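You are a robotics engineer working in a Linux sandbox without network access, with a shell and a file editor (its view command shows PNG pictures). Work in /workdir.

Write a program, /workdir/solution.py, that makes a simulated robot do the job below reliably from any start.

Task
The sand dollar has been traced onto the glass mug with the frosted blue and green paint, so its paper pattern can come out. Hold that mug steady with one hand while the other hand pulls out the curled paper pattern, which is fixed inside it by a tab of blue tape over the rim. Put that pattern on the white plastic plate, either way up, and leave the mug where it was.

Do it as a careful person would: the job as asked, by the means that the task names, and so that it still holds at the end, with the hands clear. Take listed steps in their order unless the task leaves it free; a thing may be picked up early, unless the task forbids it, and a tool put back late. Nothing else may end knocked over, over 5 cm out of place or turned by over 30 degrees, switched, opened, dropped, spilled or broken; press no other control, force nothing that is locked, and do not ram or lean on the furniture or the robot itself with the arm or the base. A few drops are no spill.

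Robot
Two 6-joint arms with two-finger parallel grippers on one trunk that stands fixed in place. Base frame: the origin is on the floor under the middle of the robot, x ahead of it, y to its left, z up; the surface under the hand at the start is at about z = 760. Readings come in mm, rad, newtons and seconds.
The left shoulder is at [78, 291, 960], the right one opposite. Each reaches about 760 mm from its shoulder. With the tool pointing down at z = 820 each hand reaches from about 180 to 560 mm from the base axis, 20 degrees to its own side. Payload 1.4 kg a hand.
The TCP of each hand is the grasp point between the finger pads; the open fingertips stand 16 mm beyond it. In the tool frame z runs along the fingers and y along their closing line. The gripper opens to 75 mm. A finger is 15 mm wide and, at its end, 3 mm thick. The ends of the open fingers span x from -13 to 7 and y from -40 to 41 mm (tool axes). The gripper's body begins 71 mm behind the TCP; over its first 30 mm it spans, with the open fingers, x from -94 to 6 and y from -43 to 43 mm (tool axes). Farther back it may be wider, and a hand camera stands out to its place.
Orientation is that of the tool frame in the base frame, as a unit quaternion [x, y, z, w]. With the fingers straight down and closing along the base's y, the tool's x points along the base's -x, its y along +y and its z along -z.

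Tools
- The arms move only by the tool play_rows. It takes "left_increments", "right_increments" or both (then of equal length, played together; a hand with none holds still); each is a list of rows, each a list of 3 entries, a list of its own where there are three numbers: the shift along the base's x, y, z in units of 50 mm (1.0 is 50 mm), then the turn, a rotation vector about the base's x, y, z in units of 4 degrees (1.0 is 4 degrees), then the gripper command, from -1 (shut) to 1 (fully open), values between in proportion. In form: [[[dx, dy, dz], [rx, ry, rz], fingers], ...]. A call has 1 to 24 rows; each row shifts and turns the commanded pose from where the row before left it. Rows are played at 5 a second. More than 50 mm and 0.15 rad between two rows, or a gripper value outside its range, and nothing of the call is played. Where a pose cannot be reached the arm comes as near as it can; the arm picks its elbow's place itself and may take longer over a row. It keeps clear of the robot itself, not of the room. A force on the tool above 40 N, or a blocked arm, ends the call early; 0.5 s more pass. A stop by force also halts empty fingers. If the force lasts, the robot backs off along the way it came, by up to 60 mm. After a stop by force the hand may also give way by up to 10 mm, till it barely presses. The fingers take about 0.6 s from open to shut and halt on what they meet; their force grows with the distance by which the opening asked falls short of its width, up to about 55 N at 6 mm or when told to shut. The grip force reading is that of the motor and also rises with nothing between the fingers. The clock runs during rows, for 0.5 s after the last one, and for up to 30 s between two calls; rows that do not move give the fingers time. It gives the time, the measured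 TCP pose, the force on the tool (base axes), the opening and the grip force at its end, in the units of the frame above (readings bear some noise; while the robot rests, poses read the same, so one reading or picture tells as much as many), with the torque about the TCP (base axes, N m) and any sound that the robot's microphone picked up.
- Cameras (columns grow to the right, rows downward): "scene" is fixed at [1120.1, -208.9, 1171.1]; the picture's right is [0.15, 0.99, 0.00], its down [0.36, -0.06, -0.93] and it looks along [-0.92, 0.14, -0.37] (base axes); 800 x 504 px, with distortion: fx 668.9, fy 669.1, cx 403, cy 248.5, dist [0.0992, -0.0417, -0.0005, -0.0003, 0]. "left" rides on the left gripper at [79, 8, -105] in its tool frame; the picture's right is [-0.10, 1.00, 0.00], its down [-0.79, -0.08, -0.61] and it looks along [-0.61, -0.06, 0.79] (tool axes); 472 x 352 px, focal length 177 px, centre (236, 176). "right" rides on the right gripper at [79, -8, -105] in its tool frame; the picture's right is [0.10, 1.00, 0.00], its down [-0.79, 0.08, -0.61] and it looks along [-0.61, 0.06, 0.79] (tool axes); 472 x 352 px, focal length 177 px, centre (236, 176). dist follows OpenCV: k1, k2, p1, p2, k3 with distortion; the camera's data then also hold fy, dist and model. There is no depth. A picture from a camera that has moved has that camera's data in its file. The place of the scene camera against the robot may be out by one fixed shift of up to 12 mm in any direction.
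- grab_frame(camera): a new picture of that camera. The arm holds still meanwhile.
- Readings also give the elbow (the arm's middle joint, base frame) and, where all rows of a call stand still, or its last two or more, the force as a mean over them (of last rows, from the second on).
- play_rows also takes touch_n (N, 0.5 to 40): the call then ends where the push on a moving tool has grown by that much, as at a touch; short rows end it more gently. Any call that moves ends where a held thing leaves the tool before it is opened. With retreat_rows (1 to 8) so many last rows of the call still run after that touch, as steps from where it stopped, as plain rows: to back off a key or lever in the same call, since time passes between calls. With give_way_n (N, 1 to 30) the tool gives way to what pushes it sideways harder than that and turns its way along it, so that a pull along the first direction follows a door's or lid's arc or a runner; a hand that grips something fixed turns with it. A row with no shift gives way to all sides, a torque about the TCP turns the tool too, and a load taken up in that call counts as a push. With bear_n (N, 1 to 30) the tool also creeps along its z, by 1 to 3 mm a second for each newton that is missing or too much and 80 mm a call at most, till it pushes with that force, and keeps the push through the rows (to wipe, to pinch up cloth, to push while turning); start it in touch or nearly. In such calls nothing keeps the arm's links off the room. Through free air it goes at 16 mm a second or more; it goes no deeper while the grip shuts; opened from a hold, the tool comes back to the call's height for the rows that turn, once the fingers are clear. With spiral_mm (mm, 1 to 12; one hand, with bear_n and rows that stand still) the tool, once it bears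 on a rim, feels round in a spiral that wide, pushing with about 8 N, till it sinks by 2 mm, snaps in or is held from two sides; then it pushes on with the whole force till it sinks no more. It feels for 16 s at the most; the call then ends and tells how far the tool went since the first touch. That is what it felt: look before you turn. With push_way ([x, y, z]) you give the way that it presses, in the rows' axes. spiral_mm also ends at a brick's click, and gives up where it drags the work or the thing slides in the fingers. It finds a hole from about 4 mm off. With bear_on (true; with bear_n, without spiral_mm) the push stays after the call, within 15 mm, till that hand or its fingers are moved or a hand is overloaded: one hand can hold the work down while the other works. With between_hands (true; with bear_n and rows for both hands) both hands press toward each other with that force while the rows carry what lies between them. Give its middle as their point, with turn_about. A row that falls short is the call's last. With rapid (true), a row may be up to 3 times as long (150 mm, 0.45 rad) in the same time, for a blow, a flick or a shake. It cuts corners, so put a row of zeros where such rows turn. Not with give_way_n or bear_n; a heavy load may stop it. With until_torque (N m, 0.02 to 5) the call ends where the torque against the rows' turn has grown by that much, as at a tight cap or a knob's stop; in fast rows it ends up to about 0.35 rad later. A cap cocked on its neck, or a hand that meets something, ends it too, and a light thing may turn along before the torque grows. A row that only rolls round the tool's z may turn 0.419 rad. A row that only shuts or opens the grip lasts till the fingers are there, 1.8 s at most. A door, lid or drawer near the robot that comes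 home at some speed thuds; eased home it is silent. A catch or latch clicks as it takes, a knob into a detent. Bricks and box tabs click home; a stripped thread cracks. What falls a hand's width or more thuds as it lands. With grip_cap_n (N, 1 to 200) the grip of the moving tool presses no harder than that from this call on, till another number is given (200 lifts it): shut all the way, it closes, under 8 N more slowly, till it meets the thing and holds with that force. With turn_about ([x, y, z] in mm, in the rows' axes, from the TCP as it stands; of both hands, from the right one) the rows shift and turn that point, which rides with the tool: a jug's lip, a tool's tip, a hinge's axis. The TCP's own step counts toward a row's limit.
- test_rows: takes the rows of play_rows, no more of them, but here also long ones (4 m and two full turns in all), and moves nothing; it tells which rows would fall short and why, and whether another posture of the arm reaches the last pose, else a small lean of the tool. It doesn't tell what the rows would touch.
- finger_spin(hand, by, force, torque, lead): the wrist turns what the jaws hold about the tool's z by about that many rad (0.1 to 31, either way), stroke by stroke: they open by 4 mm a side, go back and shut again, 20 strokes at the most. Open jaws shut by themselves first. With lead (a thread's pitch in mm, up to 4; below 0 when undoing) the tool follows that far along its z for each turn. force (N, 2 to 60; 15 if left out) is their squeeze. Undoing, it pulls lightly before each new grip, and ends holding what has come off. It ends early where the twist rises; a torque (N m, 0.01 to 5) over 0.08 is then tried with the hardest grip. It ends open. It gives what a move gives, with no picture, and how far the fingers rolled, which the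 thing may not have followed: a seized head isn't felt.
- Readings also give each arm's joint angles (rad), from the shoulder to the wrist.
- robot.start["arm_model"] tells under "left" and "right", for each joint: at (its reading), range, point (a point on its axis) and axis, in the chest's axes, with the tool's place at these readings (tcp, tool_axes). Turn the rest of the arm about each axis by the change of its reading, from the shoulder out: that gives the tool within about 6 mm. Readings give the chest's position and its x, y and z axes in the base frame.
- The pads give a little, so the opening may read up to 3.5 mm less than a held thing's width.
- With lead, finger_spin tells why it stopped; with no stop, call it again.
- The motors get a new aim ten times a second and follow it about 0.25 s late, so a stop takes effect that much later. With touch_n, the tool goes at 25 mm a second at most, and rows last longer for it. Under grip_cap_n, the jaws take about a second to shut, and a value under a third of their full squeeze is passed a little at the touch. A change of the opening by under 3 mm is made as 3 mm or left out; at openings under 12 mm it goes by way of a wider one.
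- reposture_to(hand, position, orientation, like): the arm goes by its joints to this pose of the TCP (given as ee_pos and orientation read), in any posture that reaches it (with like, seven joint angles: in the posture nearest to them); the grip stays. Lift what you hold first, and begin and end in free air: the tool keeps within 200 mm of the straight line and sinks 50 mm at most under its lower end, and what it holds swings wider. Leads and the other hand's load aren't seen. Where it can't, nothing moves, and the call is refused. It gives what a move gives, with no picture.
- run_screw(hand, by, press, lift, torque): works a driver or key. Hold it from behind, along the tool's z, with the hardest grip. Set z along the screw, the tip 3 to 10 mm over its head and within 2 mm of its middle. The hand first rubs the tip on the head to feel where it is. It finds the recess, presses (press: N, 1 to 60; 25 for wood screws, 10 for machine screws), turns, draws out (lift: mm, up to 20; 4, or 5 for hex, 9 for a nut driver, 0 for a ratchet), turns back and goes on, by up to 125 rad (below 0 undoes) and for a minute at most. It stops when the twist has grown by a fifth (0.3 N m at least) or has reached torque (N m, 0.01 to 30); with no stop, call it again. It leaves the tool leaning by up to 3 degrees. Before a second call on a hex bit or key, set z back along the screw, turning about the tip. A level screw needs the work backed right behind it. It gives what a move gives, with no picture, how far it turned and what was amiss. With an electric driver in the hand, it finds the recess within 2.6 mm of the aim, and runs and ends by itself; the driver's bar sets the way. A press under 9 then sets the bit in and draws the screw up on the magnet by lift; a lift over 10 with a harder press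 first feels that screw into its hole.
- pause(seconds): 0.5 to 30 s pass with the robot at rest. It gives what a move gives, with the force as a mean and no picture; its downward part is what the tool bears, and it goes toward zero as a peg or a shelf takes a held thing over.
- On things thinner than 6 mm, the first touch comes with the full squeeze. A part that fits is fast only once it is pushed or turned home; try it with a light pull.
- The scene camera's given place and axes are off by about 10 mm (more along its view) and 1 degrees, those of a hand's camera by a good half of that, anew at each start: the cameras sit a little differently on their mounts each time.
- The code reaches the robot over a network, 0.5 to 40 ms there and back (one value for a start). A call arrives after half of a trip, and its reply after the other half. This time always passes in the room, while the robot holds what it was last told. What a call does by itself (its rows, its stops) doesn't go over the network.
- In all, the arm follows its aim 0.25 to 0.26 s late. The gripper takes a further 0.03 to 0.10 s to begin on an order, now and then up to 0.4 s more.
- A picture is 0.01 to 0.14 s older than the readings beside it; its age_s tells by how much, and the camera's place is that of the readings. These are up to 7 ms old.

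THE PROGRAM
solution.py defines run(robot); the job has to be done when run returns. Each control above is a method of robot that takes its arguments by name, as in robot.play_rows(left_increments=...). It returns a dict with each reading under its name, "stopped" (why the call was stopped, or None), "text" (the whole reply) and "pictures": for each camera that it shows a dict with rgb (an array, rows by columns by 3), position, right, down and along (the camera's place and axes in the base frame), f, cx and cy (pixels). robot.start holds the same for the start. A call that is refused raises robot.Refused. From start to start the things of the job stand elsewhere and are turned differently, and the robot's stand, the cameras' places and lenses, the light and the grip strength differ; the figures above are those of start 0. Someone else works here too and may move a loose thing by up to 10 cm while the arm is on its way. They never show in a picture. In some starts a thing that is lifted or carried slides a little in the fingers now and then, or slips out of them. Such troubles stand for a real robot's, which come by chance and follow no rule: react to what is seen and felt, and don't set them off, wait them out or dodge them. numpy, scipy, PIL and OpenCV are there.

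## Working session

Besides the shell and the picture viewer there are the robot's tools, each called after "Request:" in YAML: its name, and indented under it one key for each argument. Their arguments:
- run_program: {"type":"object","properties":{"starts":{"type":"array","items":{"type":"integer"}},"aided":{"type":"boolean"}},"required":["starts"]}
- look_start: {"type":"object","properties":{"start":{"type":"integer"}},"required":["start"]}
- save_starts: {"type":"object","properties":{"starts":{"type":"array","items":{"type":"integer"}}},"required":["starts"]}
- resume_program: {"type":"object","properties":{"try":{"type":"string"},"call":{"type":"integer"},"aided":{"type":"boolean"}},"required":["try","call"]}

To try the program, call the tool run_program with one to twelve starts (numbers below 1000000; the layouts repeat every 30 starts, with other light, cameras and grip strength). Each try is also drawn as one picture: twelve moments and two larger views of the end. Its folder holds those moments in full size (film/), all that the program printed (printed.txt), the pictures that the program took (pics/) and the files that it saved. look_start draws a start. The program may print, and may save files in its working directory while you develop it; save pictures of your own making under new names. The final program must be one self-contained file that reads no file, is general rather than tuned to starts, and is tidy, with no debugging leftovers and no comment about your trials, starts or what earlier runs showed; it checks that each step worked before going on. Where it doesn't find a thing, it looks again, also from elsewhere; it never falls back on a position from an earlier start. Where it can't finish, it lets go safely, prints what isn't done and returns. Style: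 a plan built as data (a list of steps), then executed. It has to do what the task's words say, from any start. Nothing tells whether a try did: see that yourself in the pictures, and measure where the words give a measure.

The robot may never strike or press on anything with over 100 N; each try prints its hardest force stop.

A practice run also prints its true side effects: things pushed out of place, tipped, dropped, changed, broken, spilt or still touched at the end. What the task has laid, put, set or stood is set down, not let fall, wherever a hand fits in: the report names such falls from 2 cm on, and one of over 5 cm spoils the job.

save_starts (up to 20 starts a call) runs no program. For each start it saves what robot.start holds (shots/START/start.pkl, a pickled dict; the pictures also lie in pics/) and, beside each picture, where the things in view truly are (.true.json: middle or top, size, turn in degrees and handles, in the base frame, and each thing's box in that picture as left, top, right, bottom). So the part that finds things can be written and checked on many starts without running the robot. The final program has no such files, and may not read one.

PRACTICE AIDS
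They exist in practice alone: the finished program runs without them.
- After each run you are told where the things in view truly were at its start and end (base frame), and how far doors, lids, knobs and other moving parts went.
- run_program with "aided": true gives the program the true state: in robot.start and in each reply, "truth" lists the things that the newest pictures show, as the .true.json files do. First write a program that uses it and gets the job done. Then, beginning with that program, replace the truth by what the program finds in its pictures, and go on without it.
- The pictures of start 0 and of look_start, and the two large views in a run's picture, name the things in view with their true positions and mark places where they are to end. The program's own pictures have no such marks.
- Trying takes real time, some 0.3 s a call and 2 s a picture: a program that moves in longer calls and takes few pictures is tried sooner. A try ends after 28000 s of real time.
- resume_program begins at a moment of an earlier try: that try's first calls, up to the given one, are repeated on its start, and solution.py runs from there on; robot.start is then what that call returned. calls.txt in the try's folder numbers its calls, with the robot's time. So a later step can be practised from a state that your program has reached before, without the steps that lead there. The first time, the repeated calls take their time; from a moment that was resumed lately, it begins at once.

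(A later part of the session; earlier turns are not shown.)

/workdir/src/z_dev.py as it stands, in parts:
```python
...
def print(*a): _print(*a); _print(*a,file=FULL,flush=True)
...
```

```bash
cd /workdir; ls; cat mk.sh; ./mk.sh; wc -l src/*.py solution.py
```

```text
mk.sh
pics
runs
shots
solution.py
src
start0
tmp
z.png
#!/bin/sh
cd /workdir
if [ "$1" = final ]; then cat src/[a-w]_*.py > solution.py; else cat src/[a-w]_*.py src/z_dev.py > solution.py; fi
python -c "import solution"
    65 src/a_head.py
   308 src/b_vision.py
   153 src/c_arms.py
   255 src/d_plan.py
   178 src/e_robot.py
   425 src/f_job.py
    63 src/x_exp.py
    22 src/y_exp.py
    77 src/z_dev.py
  1461 solution.py
  3007 total
```

```bash
cd /workdir; cat src/a_head.py src/f_job.py
```

```text
"""Pull the taped paper pattern out of the painted glass mug and lay it on the plate.

One hand pinches the mug's wall, the other pinches the tab of tape across the rim and draws the pattern up.
All places come from the hand cameras. Lengths are in mm and angles in rad, in the base frame unless named otherwise.
"""
import itertools
import math
from collections import namedtuple

import cv2
import numpy as np
from scipy.ndimage import map_coordinates
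from scipy.optimize import least_squares
from scipy.spatial.transform import Rotation, Slerp

UP = np.array([0.0, 0.0, 1.0])
SIDE = {'left': 1.0, 'right': -1.0}
OTHER = {'left': 'right', 'right': 'left'}

# The things' own measures.
TABLE_Z = 760.0
RIM_R, RIM_Z = 54.5, 853.0
TAB_R = 56.3
HANDLE_FROM_TAB = math.radians(-96.5)
PLATE_R, PLATE_RIM_Z, PLATE_FLOOR_Z = 104.0, 777.0, 764.0
LYING_Z = 770.0


def dot(a, b):
    return (a * b).sum(-1)


def unit(v):
    return v / np.linalg.norm(v, axis=-1, keepdims=True)


def turn(rotvec):
    return Rotation.from_rotvec(rotvec).as_matrix()


def turn_between(start, end):
    return Rotation.from_matrix(end @ start.T).as_rotvec()


def bearing(angle):
    return np.array([math.cos(angle), math.sin(angle), 0.0])


def wrapped(angle):
    return (angle + math.pi) % (2 * math.pi) - math.pi


def apart(a, b):
    """The distance between two places as seen from above."""
    return float(np.linalg.norm((a - b)[:2]))


def tilt_to(normal):
    """The least turn that takes the vertical to a normal."""
    return turn(np.cross(UP, normal) / max(np.sinc(math.acos(min(normal[2], 1.0)) / math.pi), 1e-6))


def circle(centre, radius, normal=UP, count=72):
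    t = np.arange(count) * 2 * math.pi / count
    return centre + radius * np.c_[np.cos(t), np.sin(t), 0 * t] @ tilt_to(normal).T


# ------------------------------------------------------------------ the job

AREA = (np.array([230.0, -560.0]), np.array([700.0, 520.0]))
LOOK_AT = [(440, 130), (440, -220), (470, 340), (520, -30), (450, -420), (330, 20), (580, 180), (330, 260), (570, -250)]
ON_RIM, IN_HAND, LOOSE, ON_PLATE = 'on the rim', 'in the hand', 'loose', 'on the plate'
WALL_WIDTH, TAB_WIDTH, TAB_BREADTH = (2, 8.5), (7, 14), (16, 36)
RIM_OPENING, PICK_OPENING = 32.0, 48.0
LIGHT_GRIP, FIRM_GRIP, LIFTING_GRIP = 7.5, 25, 45
SWING = 8.0  # how far a mug that is lifted by one side swings in under the hand


def in_area(place):
    return place is not None and (AREA[0] < place[:2]).all() and (place[:2] < AREA[1]).all()


class Job:
    """What is known of the things, and the steps that work on them."""

    def __init__(self, robot):
        self.arms = Arms(robot)
        self.plate = self.mug = self.roles = None
        self.home, self.fetched = None, False  # where the mug stood when first gripped, and whether it's been carried off
        self.aloft = None  # the hand that has lifted the mug, and its height at the grip
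        self.pattern = ON_RIM
        self.carrier, self.held = None, np.zeros((0, 3))  # the hand with the pattern, and its outline in the tool frame
        self.tools = SLANTS  # the tool's axes with which it can be laid down
        self.last_at = None  # where the pattern last was, once it's loose
        self.clear_height = 0.0  # how high that hand has to be before it moves off
        self.at_rim = {}  # the grips that hands are at, or on their way into
        self.failed = []  # the grips that went wrong, as (hand, grip)
        self.layings = 0  # how often a hand has set out to lay the pattern down

    # -------------------------------------------------------------- getting about

    def go(self, hand, goal):
        loads = {who: self.held if who == self.carrier else self.held[:0] for who in SIDE}
        self.arms.travel(hand, goal, self.mug, loads, 25 if hand == self.carrier else 35)

    def park(self, hand):
        if np.abs(self.arms.joints(hand) - PARKED[hand]).max() > 0.15:
            self.go(hand, PARKED[hand])

    def looks_at(self, target, distances):
        """Views of a place as (hand, view), from the nearer hand first."""
        for hand in sorted(SIDE, key=lambda hand: apart(target, base_of(hand)) + 300 * (hand == self.carrier)):
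            goal = next((goal for goal in (lookout(hand, target, distance) for distance in distances) if goal is not None), None)
            if goal is not None:
                if arm_gap(arm_at(hand, goal)[2], self.arms.balls(OTHER[hand])) < 60:
                    self.park(OTHER[hand])
                self.go(hand, goal)
                yield hand, self.arms.view(hand)

    def looks_round(self, first=None):
        """Views of the table: of a likely place, or else from where the hands are, and then of one part after another."""
        if first is None:
            yield from ((hand, self.arms.view(hand)) for hand in SIDE)
        for x, y in ([] if first is None else [first[:2]]) + LOOK_AT:
            yield from itertools.islice(self.looks_at(np.array([x, y, 810.0]), (330, 400)), 1)

    # -------------------------------------------------------------- finding the things

    def plate_seen(self, hand, view):
        places = (self.arms.levelled(hand, ring, PLATE_RIM_Z) for ring in plates_in(view, *AREA) if ring.support > 0.55)
        return next(filter(in_area, places), None)

    def mug_seen(self, hand, view, support):
        """The mug with the pattern, or the one near where it last stood, and whether the tab is on its rim; or None."""
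        for ring in rims_in(view, *AREA):
            centre = self.arms.levelled(hand, ring, RIM_Z)
            tab = tab_on(view, ring) if self.pattern in (ON_RIM, LOOSE) else None
            if ring.support < support or not in_area(centre) or apart(centre, self.plate) < 110:
                continue
            if tab is not None or (self.mug and apart(centre, self.mug.centre) < 130):
                return Mug(centre, UP, self.mug.tab if tab is None else tab), tab is not None
        return None

    def find_plate(self):
        for look in self.looks_round(self.plate):
            glimpse = self.plate_seen(*look)
            for close in () if glimpse is None else self.looks_at(glimpse, (290, 340, 400)):
                plate = self.plate_seen(*close)
                if plate is not None:
                    self.plate = plate
                    return
        raise Trouble("the plate isn't to be seen")

    def find_mug(self):
        for look in self.looks_round(self.mug and self.mug.centre):
            glimpse = self.mug_seen(*look, 0.33)
            for close in self.looks_at(glimpse[0].centre, (225, 290)) if glimpse else ():
                sight = self.mug_seen(*close, 0.5)
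                if sight:
                    self.mug, taped = sight
                    if self.pattern in (ON_RIM, LOOSE):
                        self.pattern = ON_RIM if taped else LOOSE
                    return
        raise Trouble("the mug isn't to be seen")

    # -------------------------------------------------------------- working at the mug

    def rim_seen(self, hand, expected, trust):
        """The mug as a hand near it sees it; a camera that is low over the rim may correct what's expected only a little."""
        view = self.arms.view(hand)
        height = (view.place - expected.centre) @ expected.normal
        if height < 30:
            return expected
        ring = rim_near(view, self.arms.pivot(hand), expected, trust)
        if ring.support < 0.3:
            raise Trouble(f"the {hand} hand doesn't see the mug where it stood")
        if trust and height < 45 and np.linalg.norm(ring.centre - expected.centre) > 7.5:
            return expected
        tab = tab_on(view, ring) if height > 85 and self.pattern == ON_RIM else None
        if tab is not None and abs(wrapped(tab - expected.tab)) > 0.35:
            raise Trouble('the mug has been turned')
        return Mug(ring.centre, ring.normal, expected.tab if tab is None else tab)

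    def pinch_rim(self, hand, grip, force, widths):
        """Bring the open fingers down over the rim, looking again on the way, and shut them; gives the mug as seen."""
        arms = self.arms
        arms.openings[hand] = RIM_OPENING
        self.go(hand, joints_for(hand, *grip_pose(self.mug, grip, HOVER)))
        self.at_rim[hand], seen = grip, self.mug
        for trust, rise, within in ((0, 62, 6), (0.25, grip.depth + 19, 4), (0.25, 0, 2.5)):
            seen = self.rim_seen(hand, seen, trust)
            arms.reach(hand, *grip_pose(seen, grip, rise), within)
        arms.ease(hand)
        if not widths[0] < arms.shut(hand, force) < widths[1]:
            raise Trouble(f'the {hand} fingers missed their grip on the rim')
        return seen

    def release_mug(self):
        """Open the hands that are at the rim, and take them out the way they came."""
        for hand, grip in reversed(list(self.at_rim.items())):
            self.arms.open(hand, RIM_OPENING)
            p, R = self.arms.pose(hand)
            rise = min(RIM_Z + grip.p[2] + HOVER - p[2], HOVER - 10)
            if rise > 10:
                self.arms.shift(hand, rise * R @ (grip.way_in @ grip.R))
            del self.at_rim[hand]

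    def set_mug_down(self):
        """Lower the lifted mug till the table takes it."""
        (hand, height), self.aloft = self.aloft, None
        for _ in range(3):
            above = self.arms.pose(hand)[0][2] - height
            touched = self.arms.shift(hand, -(above + 7) * UP, 4, touch_n=7)
            if self.arms.pose(hand)[0][2] < height + (9 if touched else -2):
                break

    def carry_mug(self, carry):
        """Lift the mug a little by its wall, set it down at the target, and see where it has come to stand."""
        arms, hand = self.arms, carry.hand
        self.park(OTHER[hand])
        self.pinch_rim(hand, carry.grip, LIFTING_GRIP, WALL_WIDTH)
        p, R = arms.pose(hand)
        self.home, self.fetched, self.aloft = self.home or self.mug, True, (hand, p[2])
        goal = grip_pose(carry.target, carry.grip)[0]
        shift = goal - grip_pose(self.mug, carry.grip)[0] + SWING * unit((carry.target.centre - goal) * [1, 1, 0])
        arms.shift(hand, 16 * UP, 6)
        spin, self.mug = turn((carry.target.tab - self.mug.tab) * UP), carry.target
        arms.settle(hand, p + shift + 12 * UP, spin @ R, 3, 10)
        self.set_mug_down()
        self.release_mug()
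        self.find_mug()

    def fetch_mug(self):
        self.roles = choose_roles(self.mug, self.plate, self.failed)
        awkward = not self.roles or self.roles.cost > 19 or len(self.failed) > 1 and self.roles.cost > 7.5
        fetch = awkward and choose_fetch(self.mug, self.plate)
        if fetch:
            self.carry_mug(fetch)
            self.roles = choose_roles(self.mug, self.plate) or choose_roles(fetch.target, self.plate)
        if not self.roles:
            raise Trouble("the hands can't reach the mug")

    def return_mug(self):
        """Carry the mug back if it doesn't stand where it did."""
        for allowed in (12 if self.fetched else 30, 12, 20):
            carry = choose_carry(self.mug, self.home)
            if apart(self.mug.centre, self.home.centre) < allowed and abs(wrapped(self.mug.tab - self.home.tab)) < 0.3:
                break
            if not np.isfinite(carry.cost):
                raise Trouble("the hands can't reach the mug")
            self.carry_mug(carry)
        if apart(self.mug.centre, self.home.centre) > 30:
            raise Trouble("the mug doesn't come to stand in its place")

    def hold_mug(self):
        self.park(self.roles.puller)
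        self.pinch_rim(self.roles.holder, self.roles.hold, FIRM_GRIP, WALL_WIDTH)
        self.home = self.home or self.mug

    def pull_pattern(self):
        """Draw the pattern up by its tab, with a light grip that doesn't cant the tab on the wall."""
        arms, hand, holder = self.arms, self.roles.puller, self.roles.holder
        seen = self.pinch_rim(hand, self.roles.pinch, LIGHT_GRIP, TAB_WIDTH)
        (p, R), steady, wall, frame = arms.pose(hand), arms.pose(holder), arms.width(holder), mug_frame(seen)
        if not WALL_WIDTH[0] < wall < WALL_WIDTH[1]:
            raise Trouble('the mug is no longer held')
        del self.at_rim[hand]
        self.pattern, self.carrier, self.clear_height = IN_HAND, hand, p[2] + self.roles.pull[-1, 2] + 12
        self.held, self.tools = (PATTERN @ frame.T + seen.centre - p) @ R, SLANTS
        leaning = R
        for aim in p + self.roles.pull @ frame.T:
            arms.move(hand, aim, leaning, 8)
            if arms.pose(holder)[0][2] > steady[0][2] + 3.5 or arms.width(holder) > wall + 1:
                self.pattern, self.carrier, self.at_rim[hand] = ON_RIM, None, self.roles.pinch
                arms.move(holder, *steady, 5)
                arms.move(hand, p + 2 * UP, R, 5)
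                raise Trouble('the mug came up with the tab')
            if 'other arm' in arms.readings['text']:
                leaning = turn(0.17 * frame[:, 1]) @ leaning
                arms.move(hand, aim, leaning, 8)
        if arms.shut(hand, FIRM_GRIP) < 4:
            raise Trouble('the tab slipped out of the fingers')
        self.lift_pattern()

    def lift_pattern(self):
        """Raise the pattern till its lower edge is well over the rim, as far as the other arm leaves room."""
        arms, hand = self.arms, self.carrier
        for _ in range(3):
            lack = self.clear_height - arms.pose(hand)[0][2]
            goal = arms.raised(hand, lack + 8)
            if lack < 5 or arm_gap(arm_at(hand, goal)[2], arms.balls(OTHER[hand])) < 12:
                break
            arms.by_joints(hand, [arms.joints(hand), goal], 10)

    # -------------------------------------------------------------- working at the plate

    def plate_ahead(self, laying):
        """The plate's rim as the hand with the pattern sees it from near its laying pose; None if it isn't seen there."""
        hand, best = self.carrier, None
        for goal in laying_lookouts(hand, self.held, laying, self.plate, self.mug):
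            self.go(hand, goal)
            for ring in plates_in(self.arms.view(hand), self.plate[:2] - 110, self.plate[:2] + 110)[:1]:
                place = self.arms.levelled(hand, ring, PLATE_RIM_Z)
                if place is not None and apart(place, self.plate) < 35 and ring.support > (best.support if best else 0.42):
                    best = ring
            if best and best.support > 0.55:
                break
        return best

    def lay_pattern(self):
        """Lay the pattern on the plate by sight; by touch if that has failed twice although the plate is there."""
        arms, hand = self.arms, self.carrier
        self.park(OTHER[hand])
        self.lift_pattern()
        laying = choose_laying(hand, self.held, self.tools, self.plate, self.mug)
        if not laying:
            raise Trouble("the plate is out of the hand's reach")
        self.layings += 1
        ring = self.plate_ahead(laying)
        if ring:
            arms.reach(hand, *laying_pose(ring, laying, 35), 4)
            closer = plate_near(arms.view(hand), ring)
            if closer:
                self.set_pattern_down(*laying_pose(closer if closer.support > 0.45 else ring, laying))
                return
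        if self.layings <= 2:
            raise Trouble("the plate isn't to be seen where it stood")
        self.lay_by_touch(self.plate, laying)

    def lay_by_touch(self, spot, laying):
        level = Ring(np.r_[spot[:2], PLATE_RIM_Z], UP, 0)
        self.go(self.carrier, joints_for(self.carrier, *laying_pose(level, laying, 60)))
        self.set_pattern_down(*laying_pose(level, laying, -25))

    def set_pattern_down(self, p, R):
        """Lower the pattern to a pose or till it touches, open the fingers a little and draw them off it."""
        arms, hand = self.arms, self.carrier
        arms.lower(hand, p, R)
        self.pattern, self.carrier, self.last_at = LOOSE, None, p
        for _ in range(2):
            arms.open(hand, arms.width(hand) + 8)
        p, R = arms.pose(hand)
        shifts, steeper = way_back(R)
        for shift, pace in zip(shifts, (8, 8, 15)):
            arms.move(hand, p + shift + 6 * UP, steeper, pace)

    def put_pattern_aside(self):
        """Lay a pattern that can't be brought onto the plate as near to it as the hand gets."""
        within_reach = on_table(np.array([330, 150 * SIDE[self.carrier], PLATE_RIM_Z]), self.mug, self.plate)
        for spot in np.linspace(self.plate, within_reach, 5):
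            laying = choose_laying(self.carrier, self.held, self.tools, spot, self.mug)
            if laying:
                self.lay_by_touch(spot, laying)
                return
        raise Trouble('there is no place for it')

    def pattern_seen(self, view, near, within):
        """The loose pattern within a distance of a place, unless it's in the mug; or None."""
        return next((lying for lying in patterns_in(view, near[:2] - within, near[:2] + within)
                     if apart(lying.disc, near) < within and apart(lying.disc, self.mug.centre) > 55), None)

    def check_pattern(self):
        for _, view in self.looks_at(self.plate, (260, 320, 400)):
            for ring in plates_in(view, self.plate[:2] - 110, self.plate[:2] + 110):
                lying = self.pattern_seen(view, ring.centre, 100)
                if lying and apart((lying.disc + lying.tab) / 2, ring.centre) < 70:
                    self.pattern = ON_PLATE
                    return
        raise Trouble("the pattern isn't to be seen on the plate")

    def find_pattern(self):
        """Look for the loose pattern round where it last was."""
        near = self.mug.centre if self.last_at is None else self.last_at
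        for _, view in itertools.chain(self.looks_at(np.r_[near[:2], LYING_Z], (320, 400)), self.looks_round(self.plate)):
            glimpse = self.pattern_seen(view, near, 260)
            for _, close in self.looks_at(glimpse.disc, (240, 300, 380)) if glimpse else ():
                lying = self.pattern_seen(close, glimpse.disc, 60)
                if lying:
                    return lying
        raise Trouble("the pattern isn't to be seen")

    def pick_pattern_up(self):
        """Take a pattern that has fallen beside the plate by the sides of its tab."""
        arms, lying = self.arms, self.find_pattern()
        self.last_at = lying.disc
        if apart((lying.disc + lying.tab) / 2, self.plate) < 65:
            return
        pick = choose_pick(lying, self.plate, self.mug)
        if not pick:
            raise Trouble("the fingers can't get at the pattern")
        hand, grip = pick
        self.park(OTHER[hand])
        arms.openings[hand] = 75.0
        self.go(hand, joints_for(hand, *grip_pose(tab_spot(lying), grip, HOVER)))
        lying = self.pattern_seen(arms.view(hand), lying.disc, 45) or lying
        arms.openings[hand] = PICK_OPENING
        p, R = grip_pose(tab_spot(lying), grip)
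        above = p + 6 * unit(lying.tab - lying.disc) + 32 * UP
        arms.reach(hand, above, R, 4)
        error = arms.lower(hand, above - 54 * UP, R) - p[2]
        arms.shift(hand, 6 * UP, 6)
        tab = tape_near(arms.view(hand), lying.tab + error * UP)
        if tab is None:
            raise Trouble("the pattern's tab isn't between the fingers")
        lying = Lying(lying.disc + tab - lying.tab, tab)
        for rise in (9, 2):
            arms.settle(hand, grip_pose(tab_spot(lying), grip)[0] + rise * UP, R, 3, 6)
        if not TAB_BREADTH[0] < arms.shut(hand, 12) < TAB_BREADTH[1]:
            arms.open(hand, PICK_OPENING)
            raise Trouble("the fingers missed the pattern's tab")
        self.pattern, self.carrier, self.clear_height = IN_HAND, hand, RIM_Z + 50
        self.held, self.tools = flat_load(lying, *arms.pose(hand))
        arms.shift(hand, 60 * grip.way_in, 10)

    # -------------------------------------------------------------- backing off

    def take_stock(self):
        """After a trouble: note the grip that failed, and whether the pattern is still held."""
        self.failed += list(self.at_rim.items())[-1:]
        if self.carrier and self.arms.width(self.carrier) < 4:
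            self.pattern, self.carrier, self.last_at = LOOSE, None, self.arms.pose(self.carrier)[0]

    def raise_hands(self):
        for hand in SIDE:
            p, R = self.arms.pose(hand)
            if p[2] < RIM_Z + 20:
                self.arms.settle(hand, np.r_[p[:2], RIM_Z + 35], R, 10)
        if self.carrier:
            self.lift_pattern()

    def clear_hands(self):
        for hand in SIDE:
            self.park(hand)


# ------------------------------------------------------------------ the plan

Step = namedtuple('Step', 'name action needed', defaults=[lambda job: True])
Stage = namedtuple('Stage', 'aim attempts steps')

# What a trouble may have left to be done before anything else.
BACK_OFF = [
    Step('set the mug down', Job.set_mug_down, lambda job: job.aloft),
    Step('let go of the mug', Job.release_mug, lambda job: job.at_rim),
    Step('raise the hands', Job.raise_hands),
]

PLAN = [
    Stage('the pattern is to lie on the plate', 6, [
        Step('find the plate', Job.find_plate),
        Step('find the mug', Job.find_mug),
        Step('have the mug within reach of both hands', Job.fetch_mug, lambda job: job.pattern == ON_RIM),
        Step('hold the mug', Job.hold_mug, lambda job: job.pattern == ON_RIM),
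        Step('pull the pattern out', Job.pull_pattern, lambda job: job.pattern == ON_RIM),
        Step('let go of the mug', Job.release_mug, lambda job: job.at_rim),
        Step('pick the fallen pattern up', Job.pick_pattern_up, lambda job: job.pattern == LOOSE),
        Step('lay the pattern on the plate', Job.lay_pattern, lambda job: job.pattern == IN_HAND),
        Step('see that the pattern lies on the plate', Job.check_pattern),
    ]),
    Stage('the hands are to be empty', 2, [
        Step('put the pattern aside', Job.put_pattern_aside, lambda job: job.pattern == IN_HAND),
    ]),
    Stage('the mug is to stand where it was', 3, [
        Step('see where the mug stands', Job.find_mug, lambda job: job.home),
        Step('carry the mug back', Job.return_mug, lambda job: job.home),
    ]),
    Stage('the hands are to be clear', 3, [
        Step('park the arms', Job.clear_hands),
    ]),
]


def work_through(job, stage):
    """Take a stage's steps in order; after a trouble, back off and begin again. Tells whether they all worked."""
    for _ in range(stage.attempts):
        try:
            for step in BACK_OFF + stage.steps:
                if step.needed(job):
                    step.action(job)
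            return True
        except (Trouble, ValueError, IndexError) as trouble:
            print(f"Couldn't {step.name}: {trouble}.")
            job.take_stock()
    return False


def run(robot):
    job = Job(robot)
    undone = [stage.aim for stage in PLAN if not work_through(job, stage)]
    print(f"Not done: {'; '.join(undone)}." if undone else 'Done.')
```

```bash
cd /workdir; python -c "
import random
random.seed(4711)
print([random.randrange(400,33000)*30+l for l in (20,20,20,20,17,17,17,12,12,25,25,20)])
"; cat src/d_plan.py
```

```text
[145700, 869090, 494000, 694730, 553037, 39437, 844697, 364182, 920652, 349915, 668575, 805400]


# ------------------------------------------------------------------ choosing the grips

PINCH_R = TAB_R + 1  # the inner finger is to touch first: it keeps the tab from dropping onto the rim as the tape lets go
TAB_DEPTH, HOLD_DEPTH = 14.0, 18.0
HOVER = 90.0
FINGER_EDGE = np.array([[6, 0, 16], [-5, 0, 15.5], [-12, 0, 8], [-21, 0, -3], [-34, 0, -18], [6, 0, -40]], float)

# A grip on the rim gives the tool's place and axes in the mug's frame, whose x points from the rim's middle to the tab.
Grip = namedtuple('Grip', 'p R way_in depth strain')
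Roles = namedtuple('Roles', 'cost holder hold puller pinch pull')
Laying = namedtuple('Laying', 'cost p R')
Carry = namedtuple('Carry', 'cost hand grip target')


def rim_grip(angle, way, lean, radius, depth, easy_lean):
    """The grip whose jaws straddle the rim at an angle from the tab, leaning along the rim; angles in degrees."""
    outward = bearing(math.radians(angle))
    y = way * outward
    R = turn(-math.radians(lean) * y) @ np.c_[np.cross(y, -UP), y, -UP]
    edge = FINGER_EDGE @ R.T
    edge = np.concatenate([np.linspace(a, b, 20) for a, b in zip(edge, np.roll(edge, -1, 0))])
    height = 1 - depth - edge[:, 2].min()
    along = np.cross(UP, y)
    sunk = edge[edge[:, 2] + height <= 1] @ along
    strain = (max(lean - easy_lean, 0) / 22) ** 2 + (min(lean, 0) / 15) ** 2
    pad_middle = (sunk.min() + sunk.max()) / 2 - min(3.3 * math.sin(math.radians(lean)), 2.5)
    p = radius * outward + height * UP - pad_middle * along
    return Grip(p, R, UP + along * np.clip((lean - 25) / 55, 0, 1), depth, strain)


def tipped(grip, angle):
    """A grip tipped sideways, one finger higher than the other, by an angle in degrees."""
    tilt = turn([0, math.radians(angle), 0])
    return Grip(tilt @ grip.p + abs(angle) / 6 * UP, tilt @ grip.R, tilt @ grip.way_in, grip.depth, grip.strain + abs(angle) / 5)


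def pattern_outline():
    """Points along the paper's edges and at the tab, in the mug's frame."""
    corners = np.array([[42, -11], [59, -53], [-3, -70], [-21, -28]], float)
    edges = np.concatenate([np.linspace(a, b, 3, endpoint=False) for a, b in zip(corners, np.roll(corners, -1, 0))])
    paper = [51 * bearing(math.radians(angle)) + height * UP for angle, height in edges]
    return np.array(paper + [[TAB_R, -13, 3], [TAB_R, 13, 3]])


def slanting_tool(heading, pitch, way, roll):
    """Tool axes with one finger above the other; angles in degrees."""
    z = math.cos(math.radians(pitch)) * bearing(math.radians(heading)) - math.sin(math.radians(pitch)) * UP
    x = way * unit(np.cross(UP, z))
    return np.c_[x, np.cross(z, x), z] @ turn(math.radians(roll) * UP)


PINCHES = [rim_grip(0, way, lean, PINCH_R, TAB_DEPTH, 12) for way in (-1, 1) for lean in range(-12, 55, 6)]
HOLDS = [rim_grip(angle, way, lean, RIM_R, HOLD_DEPTH, 22)
         for angle in range(95, 231, 15) for way in (-1, 1) for lean in range(-10, 67, 4)]
PICKS = [tipped(rim_grip(0, way, lean, 0, LYING_Z - TABLE_Z, 10), angle)
         for way in (-1, 1) for lean in range(-20, 41, 10) for angle in (-12, 0, 12)]
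PATTERN = pattern_outline()
# The tab's ways out, in the mug's frame: straight up, or swerving aside once the tape is off.
PULLS = np.array([[[0, 0, 18], [-2, 0, 31], [-4, 0, 45], [-6, 0, 72], [-6, 0, 100]],
                  [[0, 0, 18], [-3, -2, 31], [-12, -10, 47], [-20, -29, 73], [-16, -52, 100]]], float)
SLANTS = np.array([slanting_tool(*angles) for angles in itertools.product(
    range(-120, 121, 15), (28, 33, 39, 46, 54), (-1, 1), (-15, 0, 15))])


def mug_frame(mug):
    return tilt_to(mug.normal) @ turn(mug.tab * UP)


def grip_pose(mug, grip, rise=0.0):
    return mug.centre + mug_frame(mug) @ (grip.p + rise * grip.way_in), mug_frame(mug) @ grip.R


def grip_options(hand, mug, grips, pull=np.zeros((0, 3))):
    """For each grip: its strain, endless if it's out of reach on the way in or in a pull, and the arm's balls there."""
    frame = mug_frame(mug)
    p = np.array([grip.p + np.r_[np.outer([0, HOVER / 2, HOVER], grip.way_in), pull] for grip in grips])
    q = joints_for(hand, mug.centre + p @ frame.T, frame @ np.array([grip.R for grip in grips])[:, None])
    balls = arm_at(hand, q)[2]
    room = joint_room(q).min(1)
    usable = (room > 0) & (trunk_gap(balls).min(1) > 15) & (table_gap(balls).min(1) > 25)
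    strain = np.maximum(0.1 - room, 0) * 8 + (np.maximum(42 - spare_reach(q[:, 0]), 0) / 14) ** 2
    return np.where(usable, strain + [grip.strain for grip in grips], np.inf), balls


def heading_of(R):
    return unit(R[..., 2] * [1, 1, 0] + [1e-6, 0, 0])


def way_back(R):
    """The shifts and the axes that take the fingers off what they have laid down; a finger under it backs and tips away."""
    ahead = heading_of(R) * (np.abs(R[..., 2, 1:2]) > 0.3)
    return [rise * UP - back * ahead for back, rise in ((26, 5), (42, 17), (42, 82))], turn(0.25 * np.cross(UP, ahead)) @ R


def choose_laying(hand, held, tools, plate, mug):
    """The pose, from the middle of the plate's floor and with one of the given axes, that lays the pattern flattest; or None."""
    floor = np.r_[plate[:2], PLATE_FLOOR_Z]
    off_centre = np.repeat([0.0, -18.0, 14.0], len(tools))
    R = np.concatenate([tools] * 3)
    points = held @ np.swapaxes(R, 1, 2)
    p = np.c_[-points[..., :2].mean(1), 3 - points[..., 2].min(1)] + off_centre[:, None] * heading_of(R)
    shifts, steeper = way_back(R)
    poses = [(p + 85 * UP, R), (p, R)] + [(p + shift, steeper) for shift in shifts]
    q = np.stack([joints_for(hand, floor + place, axes) for place, axes in poses], 1)
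    room = joint_room(q).min(1)
    if not (room > 0).any():
        return None
    off_centre, R, points, p, q, room = (values[room > 0] for values in (off_centre, R, points, p, q, room))
    balls = arm_at(hand, q)[2]
    other = arm_at(OTHER[hand], PARKED[OTHER[hand]])[2]
    clear = np.min([mug_gap(balls, mug), trunk_gap(balls), arm_gap(balls, other) - 10], (0, 2))
    lift = np.maximum(7 - plate_gap(balls, floor).min(1), 0)
    p[:, 2] += lift
    cost = (points[..., 2].mean(1) + p[:, 2] + lift / 2) / 4 + np.maximum(0.15 - room, 0) * 12 + np.maximum(45 - clear, 0) / 12
    cost += np.abs(off_centre) / 25 - 0.3 * R[:, 0, 2] + np.where((clear > 18) & (lift < 12), 0, np.inf)
    k = cost.argmin()
    return Laying(cost[k], p[k], R[k]) if np.isfinite(cost[k]) else None


def laying_pose(ring, laying, rise=0.0):
    """The tool's pose for a laying, or so much above it, given the plate's rim as that hand sees it."""
    slant = tilt_to(ring.normal)
    return ring.centre + slant @ (laying.p + (rise + PLATE_FLOOR_Z - PLATE_RIM_Z) * UP), slant @ laying.R


def laying_lookouts(hand, held, laying, plate, mug):
    """Joint angles, with the tool turned as for a laying, from which that hand's camera has the plate before it."""
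    along = laying.R @ nominal_mount(hand)[1][:, 2]
    for rise, back in ((85, 55), (80, 0), (140, 90)):
        q = joints_for(hand, np.r_[plate[:2], PLATE_FLOOR_Z] + laying.p + rise * UP - back * along, laying.R)
        balls, radii = loaded_arm(hand, q, held)
        if not back or (joint_room(q) > 0.03 and min(trunk_gap(balls), mug_gap(balls, mug, radii) - 15) > 25):
            yield q


def crowding(gap, least, ample):
    return np.where(gap < least, np.inf, (np.maximum(ample - gap, 0) / 15) ** 2)


def choose_grips(puller, pull, mug, failed):
    """The easiest pair of grips for a pull that keeps both hands and the pattern apart, on the way in and out too.

    Grips like those that have failed, given as (hand, grip), are taken less gladly."""

    def options(hand, grips, *way):
        strain, balls = grip_options(hand, mug, grips, *way)
        for tried in (grip for who, grip in failed if who == hand):
            strain += [2.0 * (apart(grip.p, tried.p) < 20 and np.abs(grip.R - tried.R).max() < 0.2) for grip in grips]
        return strain, balls

    pinch_strain, pinch_balls = options(puller, PINCHES, pull[2::2])
    hold_strain, hold_balls = options(OTHER[puller], HOLDS)
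    drawn = (PATTERN + np.r_[pull, pull[-1:] + 20 * UP][:, None]) @ mug_frame(mug).T + mug.centre
    usable, radii = np.isfinite(hold_strain), np.zeros(len(PATTERN))
    hold_strain[usable] += crowding(arm_gap(drawn, hold_balls[usable, :1], radii).min(1), 5, 30)
    hold_strain[usable] += crowding(arm_gap(drawn[-1], hold_balls[usable, 1:], radii).min(1), 15, 35)
    i, j = np.nonzero(np.isfinite(pinch_strain[:, None] + hold_strain))
    cost = pinch_strain[i] + hold_strain[j] + crowding(arm_gap(pinch_balls[i], hold_balls[j, :1]).min(1), 14, 42)
    cost += crowding(arm_gap(pinch_balls[i, -1:], hold_balls[j, 1:]).min(1), 5, 20) + abs(pull[-1, 1]) / 60
    if not np.isfinite(cost).any():
        return None
    k = cost.argmin()
    return Roles(cost[k], OTHER[puller], HOLDS[j[k]], puller, PINCHES[i[k]], pull)


def cheapest(choices):
    return min(filter(None, choices), key=lambda choice: choice.cost, default=None)


def choose_roles(mug, plate, failed=()):
    """Which hand holds, which pulls, and where each grips; None if the hands can't do it where the mug stands."""
    choices = []
    for puller in SIDE:
        roles = cheapest(choose_grips(puller, pull, mug, failed) for pull in PULLS)
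        laying = roles and choose_laying(puller, (PATTERN - roles.pinch.p) @ roles.pinch.R, SLANTS, plate, mug)
        if laying:
            choices.append(roles._replace(cost=roles.cost + laying.cost / 2))
    return cheapest(choices)


def choose_carry(mug, target):
    """The hand and the grip that take the mug to a target most easily; the cost is endless if none can."""
    halfway = Mug((mug.centre + target.centre) / 2, UP, mug.tab + wrapped(target.tab - mug.tab) / 2)
    carries = []
    for hand in SIDE:
        strain = np.max([grip_options(hand, place, HOLDS)[0] for place in (mug, halfway, target)], 0)
        carries.append(Carry(strain.min(), hand, HOLDS[strain.argmin()], target))
    return cheapest(carries)


def on_table(place, mug, plate):
    """A place moved away from the table's near edge, as far as the mug or the plate shows that there is table."""
    return np.r_[max(place[0], min(mug.centre[0], plate[0] - 20)), place[1:]]


def choose_fetch(mug, plate):
    """The carry with the least shift and turn that brings the mug well within reach of both hands; or None."""
    inward = unit(np.array([380.0, 40.0, mug.centre[2]]) - mug.centre)
    places = [mug.centre] + [on_table(mug.centre + distance * turn(angle * UP) @ inward, mug, plate)
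                             for distance in (35, 70, 110, 160, 220, 290) for angle in (-0.6, 0, 0.6)]
    moves = [(apart(place, mug.centre) / 60 + abs(spin) / 30, place, math.radians(spin))
             for place in places for spin in (0, -20, 20, -40, 40, -65, 65, -90, 90, -120, 120)]
    best = None
    for effort, place, spin in sorted(moves, key=lambda move: move[0])[1:]:
        if best and effort + 6 > best.cost:
            break
        from_plate = [apart(point, plate) for point in np.linspace(mug.centre, place, 12)]
        if min(from_plate) < min(200, from_plate[0]):
            continue
        carry = choose_carry(mug, Mug(place, UP, mug.tab + spin))
        roles = np.isfinite(carry.cost) and choose_roles(carry.target, plate)
        if roles and (best is None or effort + carry.cost + roles.cost < best.cost):
            best = carry._replace(cost=effort + carry.cost + roles.cost)
    return best


def tab_spot(lying):
    """The place and bearing at which the jaws close on the sides of a lying pattern's tab, given as for a rim."""
    outward = unit(lying.tab - lying.disc)
    return Mug(lying.tab + 4 * outward, UP, math.atan2(outward[0], -outward[1]))


def flat_load(lying, p, R):
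    """A lying pattern's outline in the frame of a tool that takes it, and the tool's axes that keep it level."""
    outline = circle(lying.disc - (LYING_Z - TABLE_Z) * UP, 34, count=8)
    return (outline - p) @ R, turn(np.outer(np.radians(range(0, 360, 15)), UP)) @ R


def choose_pick(lying, plate, mug):
    """The hand and the grip that take a lying pattern to the plate, clear of mug and plate; or None."""
    picks = []
    for hand, grip in itertools.product(SIDE, PICKS):
        p, R = grip_pose(tab_spot(lying), grip)
        q = joints_for(hand, p + np.outer([0, 45, HOVER], grip.way_in), np.array([R] * 3))
        balls = arm_at(hand, q)[2]
        clear = min(mug_gap(balls, mug).min(), drum_gap(balls, plate, PLATE_R, PLATE_RIM_Z).min() + 12, trunk_gap(balls).min())
        if clear > 0 and joint_room(q).min() > 0.03 and choose_laying(hand, *flat_load(lying, p, R), plate, mug):
            picks.append((grip.strain + max(30 - clear, 0) / 8 + apart(p, base_of(hand)) / 200, hand, grip))
    return min(picks, key=lambda pick: pick[0])[1:] if picks else None


def lookout(hand, target, distance):
    """Joint angles from which a hand's camera has a place in the free part of its picture; or None."""
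    heading = unit((target - base_of(hand)) * [1, 1, 0])
    across = np.cross(UP, heading)
    place, axes = nominal_mount(hand)
    for lean in (0, 12, 24, 36, 48, -12, -24):
        R = turn(-math.radians(lean) * across) @ np.c_[-heading, across, -UP]
        p = target - R @ (place + distance * axes @ unit(np.array([0, -0.38, 1])))
        q = joints_for(hand, p, R)
        if joint_room(q) > 0.03 and trunk_gap(arm_at(hand, q)[2]) > 25 and p[2] > RIM_Z + 60:
            return q
    return None
```

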